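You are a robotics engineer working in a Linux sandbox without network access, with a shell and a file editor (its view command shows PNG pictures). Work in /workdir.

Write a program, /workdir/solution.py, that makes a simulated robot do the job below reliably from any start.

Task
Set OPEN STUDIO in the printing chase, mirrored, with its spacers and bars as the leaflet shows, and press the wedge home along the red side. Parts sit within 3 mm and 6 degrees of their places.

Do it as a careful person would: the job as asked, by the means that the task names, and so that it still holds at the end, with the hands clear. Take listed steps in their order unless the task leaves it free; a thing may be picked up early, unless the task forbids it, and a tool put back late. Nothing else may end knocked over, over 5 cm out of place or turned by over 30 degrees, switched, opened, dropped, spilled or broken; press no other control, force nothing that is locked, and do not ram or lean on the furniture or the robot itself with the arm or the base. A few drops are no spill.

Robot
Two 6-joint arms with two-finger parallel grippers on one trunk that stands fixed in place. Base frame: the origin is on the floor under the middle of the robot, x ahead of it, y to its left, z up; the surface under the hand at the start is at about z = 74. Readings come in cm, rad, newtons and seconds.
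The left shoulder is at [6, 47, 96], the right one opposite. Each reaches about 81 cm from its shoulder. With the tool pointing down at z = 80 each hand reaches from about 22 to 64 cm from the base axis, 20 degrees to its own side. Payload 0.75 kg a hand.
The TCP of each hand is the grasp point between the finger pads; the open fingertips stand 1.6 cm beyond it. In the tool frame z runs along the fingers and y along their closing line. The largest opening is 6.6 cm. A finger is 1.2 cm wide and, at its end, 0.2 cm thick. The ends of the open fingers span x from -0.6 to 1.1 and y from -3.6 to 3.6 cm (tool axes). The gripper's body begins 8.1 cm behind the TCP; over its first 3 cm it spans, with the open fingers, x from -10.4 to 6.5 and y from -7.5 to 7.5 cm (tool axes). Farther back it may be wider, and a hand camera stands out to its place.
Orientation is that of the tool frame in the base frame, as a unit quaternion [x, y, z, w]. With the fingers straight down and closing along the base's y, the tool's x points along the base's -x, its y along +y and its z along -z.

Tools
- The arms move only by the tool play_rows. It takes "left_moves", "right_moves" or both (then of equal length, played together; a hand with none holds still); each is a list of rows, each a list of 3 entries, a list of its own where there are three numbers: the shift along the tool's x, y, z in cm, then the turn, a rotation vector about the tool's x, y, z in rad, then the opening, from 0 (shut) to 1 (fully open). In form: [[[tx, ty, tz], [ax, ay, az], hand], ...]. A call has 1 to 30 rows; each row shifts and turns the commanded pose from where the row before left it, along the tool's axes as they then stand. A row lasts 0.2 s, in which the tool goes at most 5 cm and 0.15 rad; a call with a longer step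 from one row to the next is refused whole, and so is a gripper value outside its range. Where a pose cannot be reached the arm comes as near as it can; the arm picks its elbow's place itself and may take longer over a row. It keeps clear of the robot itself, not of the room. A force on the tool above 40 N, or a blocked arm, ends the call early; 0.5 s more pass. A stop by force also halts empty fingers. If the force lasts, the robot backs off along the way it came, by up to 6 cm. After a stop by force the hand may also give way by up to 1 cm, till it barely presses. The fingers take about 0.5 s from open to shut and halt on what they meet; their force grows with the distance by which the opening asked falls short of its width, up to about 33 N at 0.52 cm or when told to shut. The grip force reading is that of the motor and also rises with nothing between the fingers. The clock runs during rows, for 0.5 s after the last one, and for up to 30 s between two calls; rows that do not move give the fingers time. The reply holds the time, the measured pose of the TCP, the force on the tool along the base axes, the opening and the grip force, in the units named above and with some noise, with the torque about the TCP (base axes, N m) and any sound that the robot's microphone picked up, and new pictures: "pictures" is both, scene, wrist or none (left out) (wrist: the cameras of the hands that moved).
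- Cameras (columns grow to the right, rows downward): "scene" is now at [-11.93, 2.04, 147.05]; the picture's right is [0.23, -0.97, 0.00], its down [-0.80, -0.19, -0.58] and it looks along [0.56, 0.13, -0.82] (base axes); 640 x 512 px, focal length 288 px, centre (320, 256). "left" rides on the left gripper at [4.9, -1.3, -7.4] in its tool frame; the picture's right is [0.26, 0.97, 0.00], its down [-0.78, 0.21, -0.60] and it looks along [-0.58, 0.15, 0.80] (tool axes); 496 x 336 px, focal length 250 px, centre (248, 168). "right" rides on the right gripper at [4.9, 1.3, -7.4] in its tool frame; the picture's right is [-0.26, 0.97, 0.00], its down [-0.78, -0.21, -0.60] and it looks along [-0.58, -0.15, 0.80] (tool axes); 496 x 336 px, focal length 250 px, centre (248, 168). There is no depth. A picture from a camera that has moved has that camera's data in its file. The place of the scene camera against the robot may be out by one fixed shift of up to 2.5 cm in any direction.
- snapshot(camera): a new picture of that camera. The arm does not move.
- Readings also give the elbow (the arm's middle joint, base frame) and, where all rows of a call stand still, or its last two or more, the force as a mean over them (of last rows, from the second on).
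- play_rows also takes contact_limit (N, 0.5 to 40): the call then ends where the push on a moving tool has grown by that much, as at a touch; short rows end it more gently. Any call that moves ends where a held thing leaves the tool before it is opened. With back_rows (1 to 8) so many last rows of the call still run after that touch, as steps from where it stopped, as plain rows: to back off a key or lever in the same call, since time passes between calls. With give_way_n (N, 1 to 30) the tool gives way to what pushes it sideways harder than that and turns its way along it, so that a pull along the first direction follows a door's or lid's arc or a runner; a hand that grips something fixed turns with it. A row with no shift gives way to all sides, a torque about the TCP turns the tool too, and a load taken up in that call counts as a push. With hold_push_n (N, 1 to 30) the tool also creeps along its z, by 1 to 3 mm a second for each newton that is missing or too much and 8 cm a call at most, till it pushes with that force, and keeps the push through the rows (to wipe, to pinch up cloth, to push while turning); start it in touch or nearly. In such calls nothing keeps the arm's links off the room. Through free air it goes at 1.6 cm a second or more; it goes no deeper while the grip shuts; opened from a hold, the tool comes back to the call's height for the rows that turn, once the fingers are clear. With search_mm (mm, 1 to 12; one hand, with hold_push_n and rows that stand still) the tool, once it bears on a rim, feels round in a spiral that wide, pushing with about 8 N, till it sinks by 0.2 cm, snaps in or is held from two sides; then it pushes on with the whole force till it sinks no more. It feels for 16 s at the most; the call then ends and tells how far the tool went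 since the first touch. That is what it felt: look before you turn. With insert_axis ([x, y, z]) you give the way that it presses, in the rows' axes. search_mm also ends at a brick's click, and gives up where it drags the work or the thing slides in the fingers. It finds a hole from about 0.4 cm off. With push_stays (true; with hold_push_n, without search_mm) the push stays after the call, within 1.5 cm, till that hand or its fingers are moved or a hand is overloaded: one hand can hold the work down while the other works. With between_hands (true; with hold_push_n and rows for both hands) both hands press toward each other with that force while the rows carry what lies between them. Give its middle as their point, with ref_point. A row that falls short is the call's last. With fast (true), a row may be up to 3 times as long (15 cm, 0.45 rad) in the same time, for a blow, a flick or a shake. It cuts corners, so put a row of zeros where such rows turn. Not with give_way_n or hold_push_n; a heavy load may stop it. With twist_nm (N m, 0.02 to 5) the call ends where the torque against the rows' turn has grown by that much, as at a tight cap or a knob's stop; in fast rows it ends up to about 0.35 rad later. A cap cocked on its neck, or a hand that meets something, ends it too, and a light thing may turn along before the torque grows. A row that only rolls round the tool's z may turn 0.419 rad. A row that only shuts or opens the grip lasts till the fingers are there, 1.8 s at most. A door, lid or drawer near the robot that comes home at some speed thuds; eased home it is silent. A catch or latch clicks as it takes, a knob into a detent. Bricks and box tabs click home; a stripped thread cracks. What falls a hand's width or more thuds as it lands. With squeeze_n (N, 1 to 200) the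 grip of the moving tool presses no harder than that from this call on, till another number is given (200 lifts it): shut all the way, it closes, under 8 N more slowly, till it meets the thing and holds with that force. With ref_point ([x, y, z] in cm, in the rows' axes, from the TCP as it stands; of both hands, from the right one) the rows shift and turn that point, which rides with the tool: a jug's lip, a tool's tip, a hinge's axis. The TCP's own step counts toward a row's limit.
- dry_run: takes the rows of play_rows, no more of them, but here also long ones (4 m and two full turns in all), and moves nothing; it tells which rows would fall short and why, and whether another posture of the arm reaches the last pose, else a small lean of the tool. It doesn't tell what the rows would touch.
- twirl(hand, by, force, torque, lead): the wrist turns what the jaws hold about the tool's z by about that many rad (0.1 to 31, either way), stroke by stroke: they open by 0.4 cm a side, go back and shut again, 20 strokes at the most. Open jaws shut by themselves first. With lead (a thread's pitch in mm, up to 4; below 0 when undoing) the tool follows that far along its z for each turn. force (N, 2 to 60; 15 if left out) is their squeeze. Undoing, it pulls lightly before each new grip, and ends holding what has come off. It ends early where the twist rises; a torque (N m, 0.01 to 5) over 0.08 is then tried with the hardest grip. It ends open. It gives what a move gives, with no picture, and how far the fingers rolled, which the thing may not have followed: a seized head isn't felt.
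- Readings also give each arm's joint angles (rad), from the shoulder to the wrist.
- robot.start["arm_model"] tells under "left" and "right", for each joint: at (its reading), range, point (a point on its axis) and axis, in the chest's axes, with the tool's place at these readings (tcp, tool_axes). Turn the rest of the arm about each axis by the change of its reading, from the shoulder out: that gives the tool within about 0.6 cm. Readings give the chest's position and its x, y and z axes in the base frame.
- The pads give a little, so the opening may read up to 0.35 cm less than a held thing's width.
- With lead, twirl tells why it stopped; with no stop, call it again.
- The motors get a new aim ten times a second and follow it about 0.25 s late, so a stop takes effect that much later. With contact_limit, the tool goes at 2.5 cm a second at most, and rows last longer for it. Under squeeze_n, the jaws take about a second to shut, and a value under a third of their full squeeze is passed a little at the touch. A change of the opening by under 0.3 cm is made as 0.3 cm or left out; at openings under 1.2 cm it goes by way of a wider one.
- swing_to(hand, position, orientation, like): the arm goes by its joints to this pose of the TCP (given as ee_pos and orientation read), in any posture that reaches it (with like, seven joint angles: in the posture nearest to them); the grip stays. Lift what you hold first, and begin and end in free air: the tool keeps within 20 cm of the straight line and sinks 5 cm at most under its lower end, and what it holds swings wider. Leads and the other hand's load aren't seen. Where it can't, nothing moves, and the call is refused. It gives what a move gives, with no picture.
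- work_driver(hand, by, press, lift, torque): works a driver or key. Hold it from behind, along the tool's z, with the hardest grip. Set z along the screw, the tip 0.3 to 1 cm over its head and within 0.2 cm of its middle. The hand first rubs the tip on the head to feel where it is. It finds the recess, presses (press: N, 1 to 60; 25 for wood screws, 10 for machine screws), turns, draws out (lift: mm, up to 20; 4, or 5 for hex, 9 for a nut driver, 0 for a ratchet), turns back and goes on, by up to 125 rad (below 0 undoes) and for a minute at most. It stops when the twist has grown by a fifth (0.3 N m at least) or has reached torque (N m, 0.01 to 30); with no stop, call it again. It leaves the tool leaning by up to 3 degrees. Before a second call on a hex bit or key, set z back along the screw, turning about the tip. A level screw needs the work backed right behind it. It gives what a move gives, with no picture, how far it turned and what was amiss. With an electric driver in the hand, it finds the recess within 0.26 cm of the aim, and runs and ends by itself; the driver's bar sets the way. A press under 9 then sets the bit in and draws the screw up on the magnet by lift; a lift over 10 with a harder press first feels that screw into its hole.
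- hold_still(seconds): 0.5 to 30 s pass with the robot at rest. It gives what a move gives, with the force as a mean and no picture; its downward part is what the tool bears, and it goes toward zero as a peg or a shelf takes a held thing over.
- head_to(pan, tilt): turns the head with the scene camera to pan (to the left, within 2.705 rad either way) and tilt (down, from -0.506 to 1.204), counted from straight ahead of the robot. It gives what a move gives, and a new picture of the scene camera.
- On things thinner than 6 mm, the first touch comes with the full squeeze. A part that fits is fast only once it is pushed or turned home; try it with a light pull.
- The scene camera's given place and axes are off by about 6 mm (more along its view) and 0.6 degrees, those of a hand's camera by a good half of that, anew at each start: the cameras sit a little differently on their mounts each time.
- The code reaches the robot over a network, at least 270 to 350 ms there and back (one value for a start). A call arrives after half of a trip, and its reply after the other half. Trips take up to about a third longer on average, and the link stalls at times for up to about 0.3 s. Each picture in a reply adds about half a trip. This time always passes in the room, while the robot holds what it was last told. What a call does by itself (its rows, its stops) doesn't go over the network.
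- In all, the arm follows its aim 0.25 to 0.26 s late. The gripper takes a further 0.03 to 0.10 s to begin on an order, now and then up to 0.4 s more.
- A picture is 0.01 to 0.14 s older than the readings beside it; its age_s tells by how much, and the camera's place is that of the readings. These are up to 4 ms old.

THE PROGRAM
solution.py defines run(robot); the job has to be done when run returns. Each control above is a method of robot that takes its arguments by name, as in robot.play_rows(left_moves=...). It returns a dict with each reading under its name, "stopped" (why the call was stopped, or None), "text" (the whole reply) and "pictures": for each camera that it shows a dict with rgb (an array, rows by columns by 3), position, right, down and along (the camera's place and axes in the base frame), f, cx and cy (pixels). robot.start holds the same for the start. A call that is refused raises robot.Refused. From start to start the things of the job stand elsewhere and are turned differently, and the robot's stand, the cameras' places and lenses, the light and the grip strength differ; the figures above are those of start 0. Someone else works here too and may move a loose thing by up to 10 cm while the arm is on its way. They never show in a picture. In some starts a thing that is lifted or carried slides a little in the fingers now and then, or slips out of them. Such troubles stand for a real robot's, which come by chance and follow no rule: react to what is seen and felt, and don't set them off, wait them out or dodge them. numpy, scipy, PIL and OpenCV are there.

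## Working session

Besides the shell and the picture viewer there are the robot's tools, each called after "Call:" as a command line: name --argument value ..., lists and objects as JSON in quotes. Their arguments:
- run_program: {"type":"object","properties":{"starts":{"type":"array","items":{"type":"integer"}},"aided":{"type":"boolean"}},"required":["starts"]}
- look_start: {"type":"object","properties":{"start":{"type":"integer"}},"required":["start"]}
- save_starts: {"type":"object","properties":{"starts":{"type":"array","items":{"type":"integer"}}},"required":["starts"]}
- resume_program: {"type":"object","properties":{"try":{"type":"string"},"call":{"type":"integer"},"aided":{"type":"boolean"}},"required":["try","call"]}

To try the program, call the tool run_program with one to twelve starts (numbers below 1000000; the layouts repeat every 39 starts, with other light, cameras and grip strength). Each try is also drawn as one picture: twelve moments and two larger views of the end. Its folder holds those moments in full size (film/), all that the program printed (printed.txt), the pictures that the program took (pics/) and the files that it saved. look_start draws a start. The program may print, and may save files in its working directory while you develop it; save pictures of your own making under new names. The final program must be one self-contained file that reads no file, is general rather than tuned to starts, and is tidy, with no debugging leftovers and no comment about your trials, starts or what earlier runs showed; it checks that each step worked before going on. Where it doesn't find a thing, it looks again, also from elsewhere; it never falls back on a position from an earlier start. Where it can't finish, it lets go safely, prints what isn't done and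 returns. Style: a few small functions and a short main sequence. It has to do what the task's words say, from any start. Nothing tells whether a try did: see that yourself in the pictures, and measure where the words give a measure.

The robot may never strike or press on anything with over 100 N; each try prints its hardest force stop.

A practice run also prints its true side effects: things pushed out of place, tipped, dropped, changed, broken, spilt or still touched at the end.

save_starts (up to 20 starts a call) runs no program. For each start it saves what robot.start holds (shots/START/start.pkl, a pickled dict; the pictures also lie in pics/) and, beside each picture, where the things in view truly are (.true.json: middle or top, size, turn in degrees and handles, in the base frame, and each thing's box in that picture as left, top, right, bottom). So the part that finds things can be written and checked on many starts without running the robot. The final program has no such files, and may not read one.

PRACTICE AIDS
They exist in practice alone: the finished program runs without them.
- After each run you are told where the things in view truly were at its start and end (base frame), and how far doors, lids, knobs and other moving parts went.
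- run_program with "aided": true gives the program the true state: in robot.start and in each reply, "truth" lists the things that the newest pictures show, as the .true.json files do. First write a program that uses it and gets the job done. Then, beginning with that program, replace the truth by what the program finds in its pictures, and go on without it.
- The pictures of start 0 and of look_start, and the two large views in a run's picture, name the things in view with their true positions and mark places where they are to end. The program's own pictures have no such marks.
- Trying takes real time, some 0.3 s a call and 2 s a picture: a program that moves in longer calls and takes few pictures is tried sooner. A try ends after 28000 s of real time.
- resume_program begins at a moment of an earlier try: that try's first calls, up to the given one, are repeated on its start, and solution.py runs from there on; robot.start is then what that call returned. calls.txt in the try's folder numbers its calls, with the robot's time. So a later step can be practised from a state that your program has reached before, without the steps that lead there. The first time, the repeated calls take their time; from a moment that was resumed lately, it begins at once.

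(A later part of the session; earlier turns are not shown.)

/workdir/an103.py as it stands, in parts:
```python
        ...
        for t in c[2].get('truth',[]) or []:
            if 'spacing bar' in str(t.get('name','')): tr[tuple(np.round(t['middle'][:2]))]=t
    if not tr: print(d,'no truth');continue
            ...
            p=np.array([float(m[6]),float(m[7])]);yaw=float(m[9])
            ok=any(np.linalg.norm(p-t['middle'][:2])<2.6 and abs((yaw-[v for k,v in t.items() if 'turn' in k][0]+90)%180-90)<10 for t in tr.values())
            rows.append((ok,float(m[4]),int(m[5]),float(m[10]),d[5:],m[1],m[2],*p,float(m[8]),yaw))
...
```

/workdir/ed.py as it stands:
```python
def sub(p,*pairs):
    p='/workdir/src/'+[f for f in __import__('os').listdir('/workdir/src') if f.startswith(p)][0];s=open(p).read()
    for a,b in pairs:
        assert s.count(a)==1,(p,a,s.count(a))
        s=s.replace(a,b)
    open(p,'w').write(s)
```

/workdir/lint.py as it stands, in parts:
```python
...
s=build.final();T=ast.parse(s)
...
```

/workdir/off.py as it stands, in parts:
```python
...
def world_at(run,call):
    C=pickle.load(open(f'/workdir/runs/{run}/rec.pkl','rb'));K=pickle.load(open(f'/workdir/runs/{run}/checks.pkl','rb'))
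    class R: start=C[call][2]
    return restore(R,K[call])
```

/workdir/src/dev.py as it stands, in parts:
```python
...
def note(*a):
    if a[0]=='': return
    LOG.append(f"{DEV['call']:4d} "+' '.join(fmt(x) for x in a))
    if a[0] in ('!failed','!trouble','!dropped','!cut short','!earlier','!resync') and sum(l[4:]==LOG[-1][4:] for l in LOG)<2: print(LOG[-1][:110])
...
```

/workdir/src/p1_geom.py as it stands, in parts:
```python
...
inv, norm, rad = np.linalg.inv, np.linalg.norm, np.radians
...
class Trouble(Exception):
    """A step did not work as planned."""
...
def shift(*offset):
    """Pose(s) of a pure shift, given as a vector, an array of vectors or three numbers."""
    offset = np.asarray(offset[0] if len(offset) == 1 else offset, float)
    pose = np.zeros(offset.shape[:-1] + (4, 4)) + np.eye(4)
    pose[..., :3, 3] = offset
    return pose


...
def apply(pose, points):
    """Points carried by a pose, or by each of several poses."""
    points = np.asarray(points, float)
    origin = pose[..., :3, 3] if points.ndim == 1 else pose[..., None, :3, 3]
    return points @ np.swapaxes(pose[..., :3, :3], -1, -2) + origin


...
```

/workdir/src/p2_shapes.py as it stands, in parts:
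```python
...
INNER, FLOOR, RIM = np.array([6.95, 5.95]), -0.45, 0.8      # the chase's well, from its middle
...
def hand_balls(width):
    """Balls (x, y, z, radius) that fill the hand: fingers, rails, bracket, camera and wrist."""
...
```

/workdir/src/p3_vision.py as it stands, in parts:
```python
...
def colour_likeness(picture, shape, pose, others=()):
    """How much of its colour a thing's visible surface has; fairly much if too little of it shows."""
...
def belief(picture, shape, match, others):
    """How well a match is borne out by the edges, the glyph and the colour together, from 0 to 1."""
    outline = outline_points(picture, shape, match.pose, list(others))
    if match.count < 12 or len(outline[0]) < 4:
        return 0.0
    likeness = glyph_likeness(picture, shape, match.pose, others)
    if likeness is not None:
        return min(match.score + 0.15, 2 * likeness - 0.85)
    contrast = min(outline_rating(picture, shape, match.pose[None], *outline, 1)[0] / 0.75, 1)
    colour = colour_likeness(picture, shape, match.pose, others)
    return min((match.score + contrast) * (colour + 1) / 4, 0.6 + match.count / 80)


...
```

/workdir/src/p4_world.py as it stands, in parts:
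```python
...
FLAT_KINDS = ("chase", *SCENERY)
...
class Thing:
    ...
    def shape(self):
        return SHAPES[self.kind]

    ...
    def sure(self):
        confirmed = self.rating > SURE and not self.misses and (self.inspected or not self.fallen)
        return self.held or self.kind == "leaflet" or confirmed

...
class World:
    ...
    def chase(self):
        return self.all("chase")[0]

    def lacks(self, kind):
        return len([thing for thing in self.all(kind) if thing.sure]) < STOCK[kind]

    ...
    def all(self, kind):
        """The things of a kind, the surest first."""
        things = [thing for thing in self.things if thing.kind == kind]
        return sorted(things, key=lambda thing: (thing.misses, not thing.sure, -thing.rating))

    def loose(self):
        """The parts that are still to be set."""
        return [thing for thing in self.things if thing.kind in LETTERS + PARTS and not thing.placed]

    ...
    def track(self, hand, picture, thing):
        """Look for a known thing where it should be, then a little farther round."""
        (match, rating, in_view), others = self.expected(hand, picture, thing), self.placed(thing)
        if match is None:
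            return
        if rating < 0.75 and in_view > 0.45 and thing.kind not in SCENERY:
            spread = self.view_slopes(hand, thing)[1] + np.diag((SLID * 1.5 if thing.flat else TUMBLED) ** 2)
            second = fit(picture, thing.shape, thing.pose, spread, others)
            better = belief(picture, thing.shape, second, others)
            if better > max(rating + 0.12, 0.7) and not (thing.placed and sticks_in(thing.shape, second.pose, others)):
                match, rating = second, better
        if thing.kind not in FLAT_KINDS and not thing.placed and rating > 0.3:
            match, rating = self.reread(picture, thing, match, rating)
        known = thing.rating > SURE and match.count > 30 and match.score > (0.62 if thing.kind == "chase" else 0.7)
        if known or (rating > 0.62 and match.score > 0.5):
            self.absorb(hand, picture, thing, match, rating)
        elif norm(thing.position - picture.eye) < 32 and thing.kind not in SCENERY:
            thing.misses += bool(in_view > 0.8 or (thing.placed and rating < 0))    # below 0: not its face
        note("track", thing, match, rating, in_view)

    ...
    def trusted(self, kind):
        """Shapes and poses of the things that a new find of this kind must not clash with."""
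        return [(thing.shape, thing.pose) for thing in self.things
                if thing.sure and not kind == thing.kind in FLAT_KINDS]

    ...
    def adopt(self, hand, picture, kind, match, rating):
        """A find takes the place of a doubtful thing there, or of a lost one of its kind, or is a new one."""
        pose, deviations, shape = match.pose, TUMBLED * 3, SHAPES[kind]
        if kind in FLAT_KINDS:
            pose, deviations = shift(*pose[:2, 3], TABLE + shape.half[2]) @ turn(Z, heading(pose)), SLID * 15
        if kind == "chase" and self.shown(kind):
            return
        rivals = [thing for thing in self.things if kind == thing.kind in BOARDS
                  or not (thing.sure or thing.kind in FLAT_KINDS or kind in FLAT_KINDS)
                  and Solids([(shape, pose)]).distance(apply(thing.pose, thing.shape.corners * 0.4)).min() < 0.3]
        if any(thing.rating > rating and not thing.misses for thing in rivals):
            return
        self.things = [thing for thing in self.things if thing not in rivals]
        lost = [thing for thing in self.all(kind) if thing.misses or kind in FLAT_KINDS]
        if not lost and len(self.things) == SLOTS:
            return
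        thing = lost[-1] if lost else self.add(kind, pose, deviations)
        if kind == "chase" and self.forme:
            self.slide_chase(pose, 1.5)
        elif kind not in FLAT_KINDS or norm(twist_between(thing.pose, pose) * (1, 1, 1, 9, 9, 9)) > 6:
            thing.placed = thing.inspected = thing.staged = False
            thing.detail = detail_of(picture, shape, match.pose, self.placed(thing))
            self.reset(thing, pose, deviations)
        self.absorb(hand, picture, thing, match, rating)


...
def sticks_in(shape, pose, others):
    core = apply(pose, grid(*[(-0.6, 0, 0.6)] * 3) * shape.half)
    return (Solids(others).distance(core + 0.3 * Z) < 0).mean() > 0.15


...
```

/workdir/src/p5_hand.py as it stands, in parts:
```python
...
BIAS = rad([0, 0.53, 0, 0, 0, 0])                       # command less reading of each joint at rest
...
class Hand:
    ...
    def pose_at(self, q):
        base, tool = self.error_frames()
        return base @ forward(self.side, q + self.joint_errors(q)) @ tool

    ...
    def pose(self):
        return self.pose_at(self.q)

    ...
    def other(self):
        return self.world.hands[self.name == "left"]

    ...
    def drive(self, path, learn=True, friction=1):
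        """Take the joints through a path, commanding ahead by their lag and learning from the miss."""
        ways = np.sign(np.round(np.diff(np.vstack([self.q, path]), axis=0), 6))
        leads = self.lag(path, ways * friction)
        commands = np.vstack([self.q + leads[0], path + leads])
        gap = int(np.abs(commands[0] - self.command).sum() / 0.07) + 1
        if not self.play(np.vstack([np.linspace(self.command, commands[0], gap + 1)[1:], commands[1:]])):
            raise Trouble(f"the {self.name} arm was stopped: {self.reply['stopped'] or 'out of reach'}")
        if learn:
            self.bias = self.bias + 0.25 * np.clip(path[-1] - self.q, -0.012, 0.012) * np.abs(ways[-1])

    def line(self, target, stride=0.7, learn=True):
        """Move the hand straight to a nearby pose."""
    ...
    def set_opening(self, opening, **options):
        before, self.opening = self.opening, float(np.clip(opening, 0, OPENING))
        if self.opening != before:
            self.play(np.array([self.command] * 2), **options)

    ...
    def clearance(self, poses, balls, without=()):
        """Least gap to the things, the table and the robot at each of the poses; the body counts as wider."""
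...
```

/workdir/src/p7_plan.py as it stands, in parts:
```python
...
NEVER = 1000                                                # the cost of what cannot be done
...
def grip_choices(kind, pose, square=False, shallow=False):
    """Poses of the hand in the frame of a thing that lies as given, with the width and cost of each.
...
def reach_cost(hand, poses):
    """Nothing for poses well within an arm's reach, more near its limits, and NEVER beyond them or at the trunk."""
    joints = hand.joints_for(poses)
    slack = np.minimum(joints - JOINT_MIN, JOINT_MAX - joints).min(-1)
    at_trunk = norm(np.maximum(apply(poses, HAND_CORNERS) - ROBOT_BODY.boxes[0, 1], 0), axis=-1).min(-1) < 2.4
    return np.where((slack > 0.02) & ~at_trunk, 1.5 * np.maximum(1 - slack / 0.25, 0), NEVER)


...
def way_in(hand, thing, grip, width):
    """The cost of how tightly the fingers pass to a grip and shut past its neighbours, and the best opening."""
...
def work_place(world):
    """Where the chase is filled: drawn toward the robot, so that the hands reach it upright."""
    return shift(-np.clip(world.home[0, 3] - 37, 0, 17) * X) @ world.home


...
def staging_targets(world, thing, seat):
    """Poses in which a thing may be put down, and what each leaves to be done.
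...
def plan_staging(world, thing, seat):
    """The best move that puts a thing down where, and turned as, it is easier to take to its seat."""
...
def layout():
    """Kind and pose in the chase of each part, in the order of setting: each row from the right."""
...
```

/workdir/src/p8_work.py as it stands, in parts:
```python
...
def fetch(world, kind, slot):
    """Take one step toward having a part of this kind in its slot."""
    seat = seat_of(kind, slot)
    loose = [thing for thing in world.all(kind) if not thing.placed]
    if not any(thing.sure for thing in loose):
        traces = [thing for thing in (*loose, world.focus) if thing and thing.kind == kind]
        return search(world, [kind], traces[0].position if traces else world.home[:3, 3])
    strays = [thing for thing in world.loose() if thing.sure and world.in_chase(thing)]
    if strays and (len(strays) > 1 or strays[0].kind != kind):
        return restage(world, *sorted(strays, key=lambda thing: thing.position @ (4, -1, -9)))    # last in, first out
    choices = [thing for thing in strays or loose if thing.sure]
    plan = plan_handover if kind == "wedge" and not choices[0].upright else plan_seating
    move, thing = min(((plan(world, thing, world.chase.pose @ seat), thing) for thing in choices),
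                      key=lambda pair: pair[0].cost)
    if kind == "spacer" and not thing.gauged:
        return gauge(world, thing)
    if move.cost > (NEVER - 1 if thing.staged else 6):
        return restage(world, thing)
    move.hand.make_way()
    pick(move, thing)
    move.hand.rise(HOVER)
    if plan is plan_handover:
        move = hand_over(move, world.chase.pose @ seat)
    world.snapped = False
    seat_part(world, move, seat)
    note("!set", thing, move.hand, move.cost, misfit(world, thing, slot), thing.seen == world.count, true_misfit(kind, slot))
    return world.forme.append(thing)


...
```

```bash
cd /workdir && export OMP_NUM_THREADS=1 && sed -i "s/t\['middle'\]/t['centre']/g; s/\[v for k,v in t.items() if 'turn' in k\]\[0\]/t['yaw']/" an103.py && python3 an103.py 2>&1 | tail -32 | sed 's/np.float64//g'
```

```text
2727 1219
(False, 1.0, 51, 0.86, '036_start28', '51', 'unfit', (58.49), (-17.47), 75.12, 167.1)
(False, 0.91, 51, 0.87, '043_start67', '47', 'unfit', (57.93), (-17.25), 75.09, 167.7)
(False, 0.82, 54, 0.83, '045_start140', '51', 'unfit', (44.99), (-8.37), 74.78, 88.9)
(False, 0.8, 82, 0.81, '050_start207', '41', 'unfit', (59.89), (-12.85), 75.41, 90.3)
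(False, 0.77, 49, 0.86, '041_start37', '40', 'unfit', (44.82), (-14.51), 75.18, 90.6)
(False, 0.77, 73, 0.85, '044_start111', '40', 'unfit', (48.49), (-17.91), 75.38, 90.8)
(False, 0.76, 61, 0.79, '045_start124', '57', 'unfit', (62.62), (-21.82), 73.1, 174.9)
(False, 0.75, 47, 0.86, '040_start37', '38', 'unfit', (44.87), (-14.69), 75.09, 90.9)
(False, 0.75, 69, 0.81, '040_start38', '46', 'unfit', (49.47), (-18.3), 75.63, 90.1)
(False, 0.75, 53, 0.86, '044_start115', '39', 'unfit', (44.75), (-13.44), 75.47, 90.9)
(False, 0.74, 61, 0.71, '036_start28', '59', 'unfit', (50.31), (-9.03), 74.77, 88.1)
(False, 0.74, 62, 0.87, '042_start10', '43', 'unfit', (55.59), (-10.46), 75.46, 90.4)
(False, 0.74, 53, 0.57, '052_start211', '213', 'unfit', (66.83), (28.26), 75.45, 88.2)
(False, 0.74, 65, 0.73, '052_start211', '402', 'found', (66.39), (6.1), 74.18, 88.5)
(False, 0.73, 80, 0.79, '041_start24', '45', 'unfit', (54.53), (-23.06), 75.08, 89.2)
(False, 0.73, 80, 0.8, '041_start3', '45', 'unfit', (55.09), (-22.87), 75.42, 89.3)
(False, 0.73, 58, 0.69, '052_start211', '251', 'unfit', (76.93), (-20.26), 75.53, 91.4)
(False, 0.73, 59, 0.67, '052_start211', '440', 'unfit', (76.99), (-20.22), 75.39, 91.1)
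(False, 0.72, 60, 0.77, '043_start64', '43', 'found', (52.13), (-26.01), 74.6, -0.8)
(False, 0.72, 83, 0.66, '045_start142', '49', 'found', (52.08), (-25.56), 75.64, -1.1)
(False, 0.72, 79, 0.78, '046_start150', '40', 'unfit', (48.88), (-17.05), 75.23, 90.2)
(False, 0.72, 49, 0.77, '052_start211', '253', 'unfit', (73.99), (-18.22), 77.23, 93.8)
(False, 0.71, 82, 0.76, '036_start21', '71', 'unfit', (54.72), (-11.81), 75.56, 90.8)
(False, 0.71, 62, 0.84, '044_start79', '44', 'unfit', (54.55), (-10.91), 75.4, 90.7)
(False, 0.71, 54, 0.69, '045_start136', '43', 'unfit', (59.94), (-9.35), 74.05, 87.2)
```

```bash
cd /workdir && export OMP_NUM_THREADS=1 && cp -r src src_052 && cat > e_tmp.py <<'E'
from ed import sub
sub('p3',("""    colour = colour_likeness(picture, shape, match.pose, others)
""","""    if shape.colour == "wood" and match.count > 60:     # a bar may have the table's own colour
        contrast = max(contrast, 6 * (match.score - 0.8))
    colour = colour_likeness(picture, shape, match.pose, others)
"""))
sub('p4',('return self.held or self.kind == "leaflet" or confirmed','return self.held or self.placed or self.kind == "leaflet" or confirmed'),
("lost = [thing for thing in self.all(kind) if thing.misses or kind in FLAT_KINDS]","lost = [thing for thing in self.all(kind) if (thing.misses and not thing.sure) or kind in FLAT_KINDS]"),
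("""        if known or (rating > 0.62 and match.score > 0.5):
""","""        lost = thing.misses and thing in self.loose()
        twin = lost and sticks_in(thing.shape, match.pose, self.trusted(thing.kind))
        if not twin and (known or (rating > 0.62 and match.score > 0.5)):
"""))
sub('p5',("""        bias = self.bias
        self.drive(path)
""","""        bias = np.clip(self.bias, BIAS - 0.013, BIAS + 0.013)       # any more is drift of the command
        self.command, self.bias = self.command + bias - self.bias, bias
        self.drive(path)
"""))
sub('p8',("""    if not any(thing.sure for thing in loose):
        traces = [thing for thing in (*loose, world.focus) if thing and thing.kind == kind]
""","""    if world.lacks(kind):
        traces = [thing for thing in (*loose, world.focus)
                  if thing and thing.kind == kind and not (thing.sure and thing in world.things)]
"""))
E
PYTHONPATH=. python3 e_tmp.py && python3 lint.py; cat > an104.py <<'E'
from off import *
w=world_at('052_start225',246)
t=w.all('E')[0];print(t,t.pose.round(2),t.shape.half)
seat=work_place(w)@dict(layout())['E']
T,later=staging_targets(w,t,seat);later=np.array(later)
up=T[:,2,2]>.9;print(len(T),up.sum(),later[up].min() if up.any() else None)
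g,wd,c=grip_choices('E',t.pose)
for h in w.hands:
    rc=reach_cost(h,t.pose@g);ok=np.nonzero((rc<NEVER)&(wd>3))[0]
    out={}
    for k in ok[np.argsort(c[ok])][:400]:
        lean=round(np.degrees(np.arccos(-(t.pose@g[k])[2,2])));rel=np.degrees(np.arccos(-(T[up][0]@g[k])[2,2]))
        if rel<52:
            key=(lean,round(rel),round((t.pose@g[k])[2,0],1))
            if key not in out: out[key]=way_in(h,t,g[k],wd[k])[0],round(h.clearance((t.pose@g[k])[None],hand_balls(4.4),[t])[0],2)
    print(h.name,out)
E
python3 an104.py
```

```text
unused def run
no doc: ['run', '__init__', '__init__', '__init__', '__init__', 'add', '__init__', 'read']
2307 lines 204 functions
<off.Thing object at 0x7f0309cd1400> [[ 0.   -0.19  0.98 48.67]
 [-0.01 -0.98 -0.19  8.47]
 [ 1.   -0.01 -0.01 75.09]
 [ 0.    0.    0.    1.  ]] [1.05 1.7  1.15]
2808 542 0.7482211084832262
left {}
right {}
```

```bash
cd /workdir && export OMP_NUM_THREADS=1 && cat > e_tmp.py <<'E'
from ed import sub
sub('p7',('''    """Cost of the move to its seat for a thing in each of these poses, going by reach alone."""
''','''    """Cost of the move to its seat for a thing in each of these poses, going by reach alone.

    A thing on its side is the easier to set upright the more it faces the robot.
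    """
'''),
("best = 40 - 15 * poses[:, 2, 2] + 0.2 *","best = 40 + poses[:, :3, 2] @ (3, 0, -15) + 0.2 *"))
E
PYTHONPATH=. python3 e_tmp.py && cat >> an104.py <<'E'
m=plan_staging(w,t,seat);print(m.hand.name,m.cost,m.target.round(2));t.pose=m.target@shift(0,0,0);t.staged=True
m=plan_staging(w,t,seat);print(m.hand.name,m.cost,m.target.round(2))
E
python3 an104.py | tail -8; cat > e17.py <<'E'
_fly=Hand.fly;INJ={}
def fly(s,path):
    w=s.world
    if 'rng' not in INJ:
        INJ['rng']=np.random.default_rng(int(abs(s.robot.start['left_ee_pos'][0]*1000+s.robot.start['right_ee_pos'][1]*777)))
        INJ['due']={int(INJ['rng'].choice([0,5,6,6])),int(INJ['rng'].choice([13,14]))}
    if s.held and not s.other.held and len(w.forme) in INJ['due'] and s.held.kind==layout()[len(w.forme)][0] and len(path)>3:
        d=np.abs(apply(inv(w.chase.pose),(s.pose_at(path)@s.grasp)[:,:3,3])[:,:2])
        near=np.nonzero((d<INNER+7).all(1))[0]
        if len(near) and (d[-1]<INNER).all():
            INJ['due'].discard(len(w.forme));k=INJ['rng'].choice(near)
            s.drive(path[:k+1]);s.set_opening(s.held_width+1.5);s.set_opening(0)
            note('!inject',s.held,inv(w.chase.pose)@s.held.pose)
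            raise Trouble('injected')
    return _fly(s,path)
Hand.fly=fly
E
python3 lint.py; python3 build.py dev e17.py
```

```text
left 40.885425649428754 [[ 0.18  0.04 -0.98 48.64]
 [ 0.96  0.2   0.19  1.37]
 [ 0.2  -0.98 -0.   75.97]
 [ 0.    0.    0.    1.  ]]
left 2.6383256446848726 [[-0.56 -0.81 -0.16 38.14]
 [ 0.83 -0.55 -0.11 29.37]
 [ 0.   -0.2   0.98 75.56]
 [ 0.    0.    0.    1.  ]]
unused def run
no doc: ['run', '__init__', '__init__', '__init__', '__init__', 'add', '__init__', 'read']
2310 lines 204 functions
2452 lines
```

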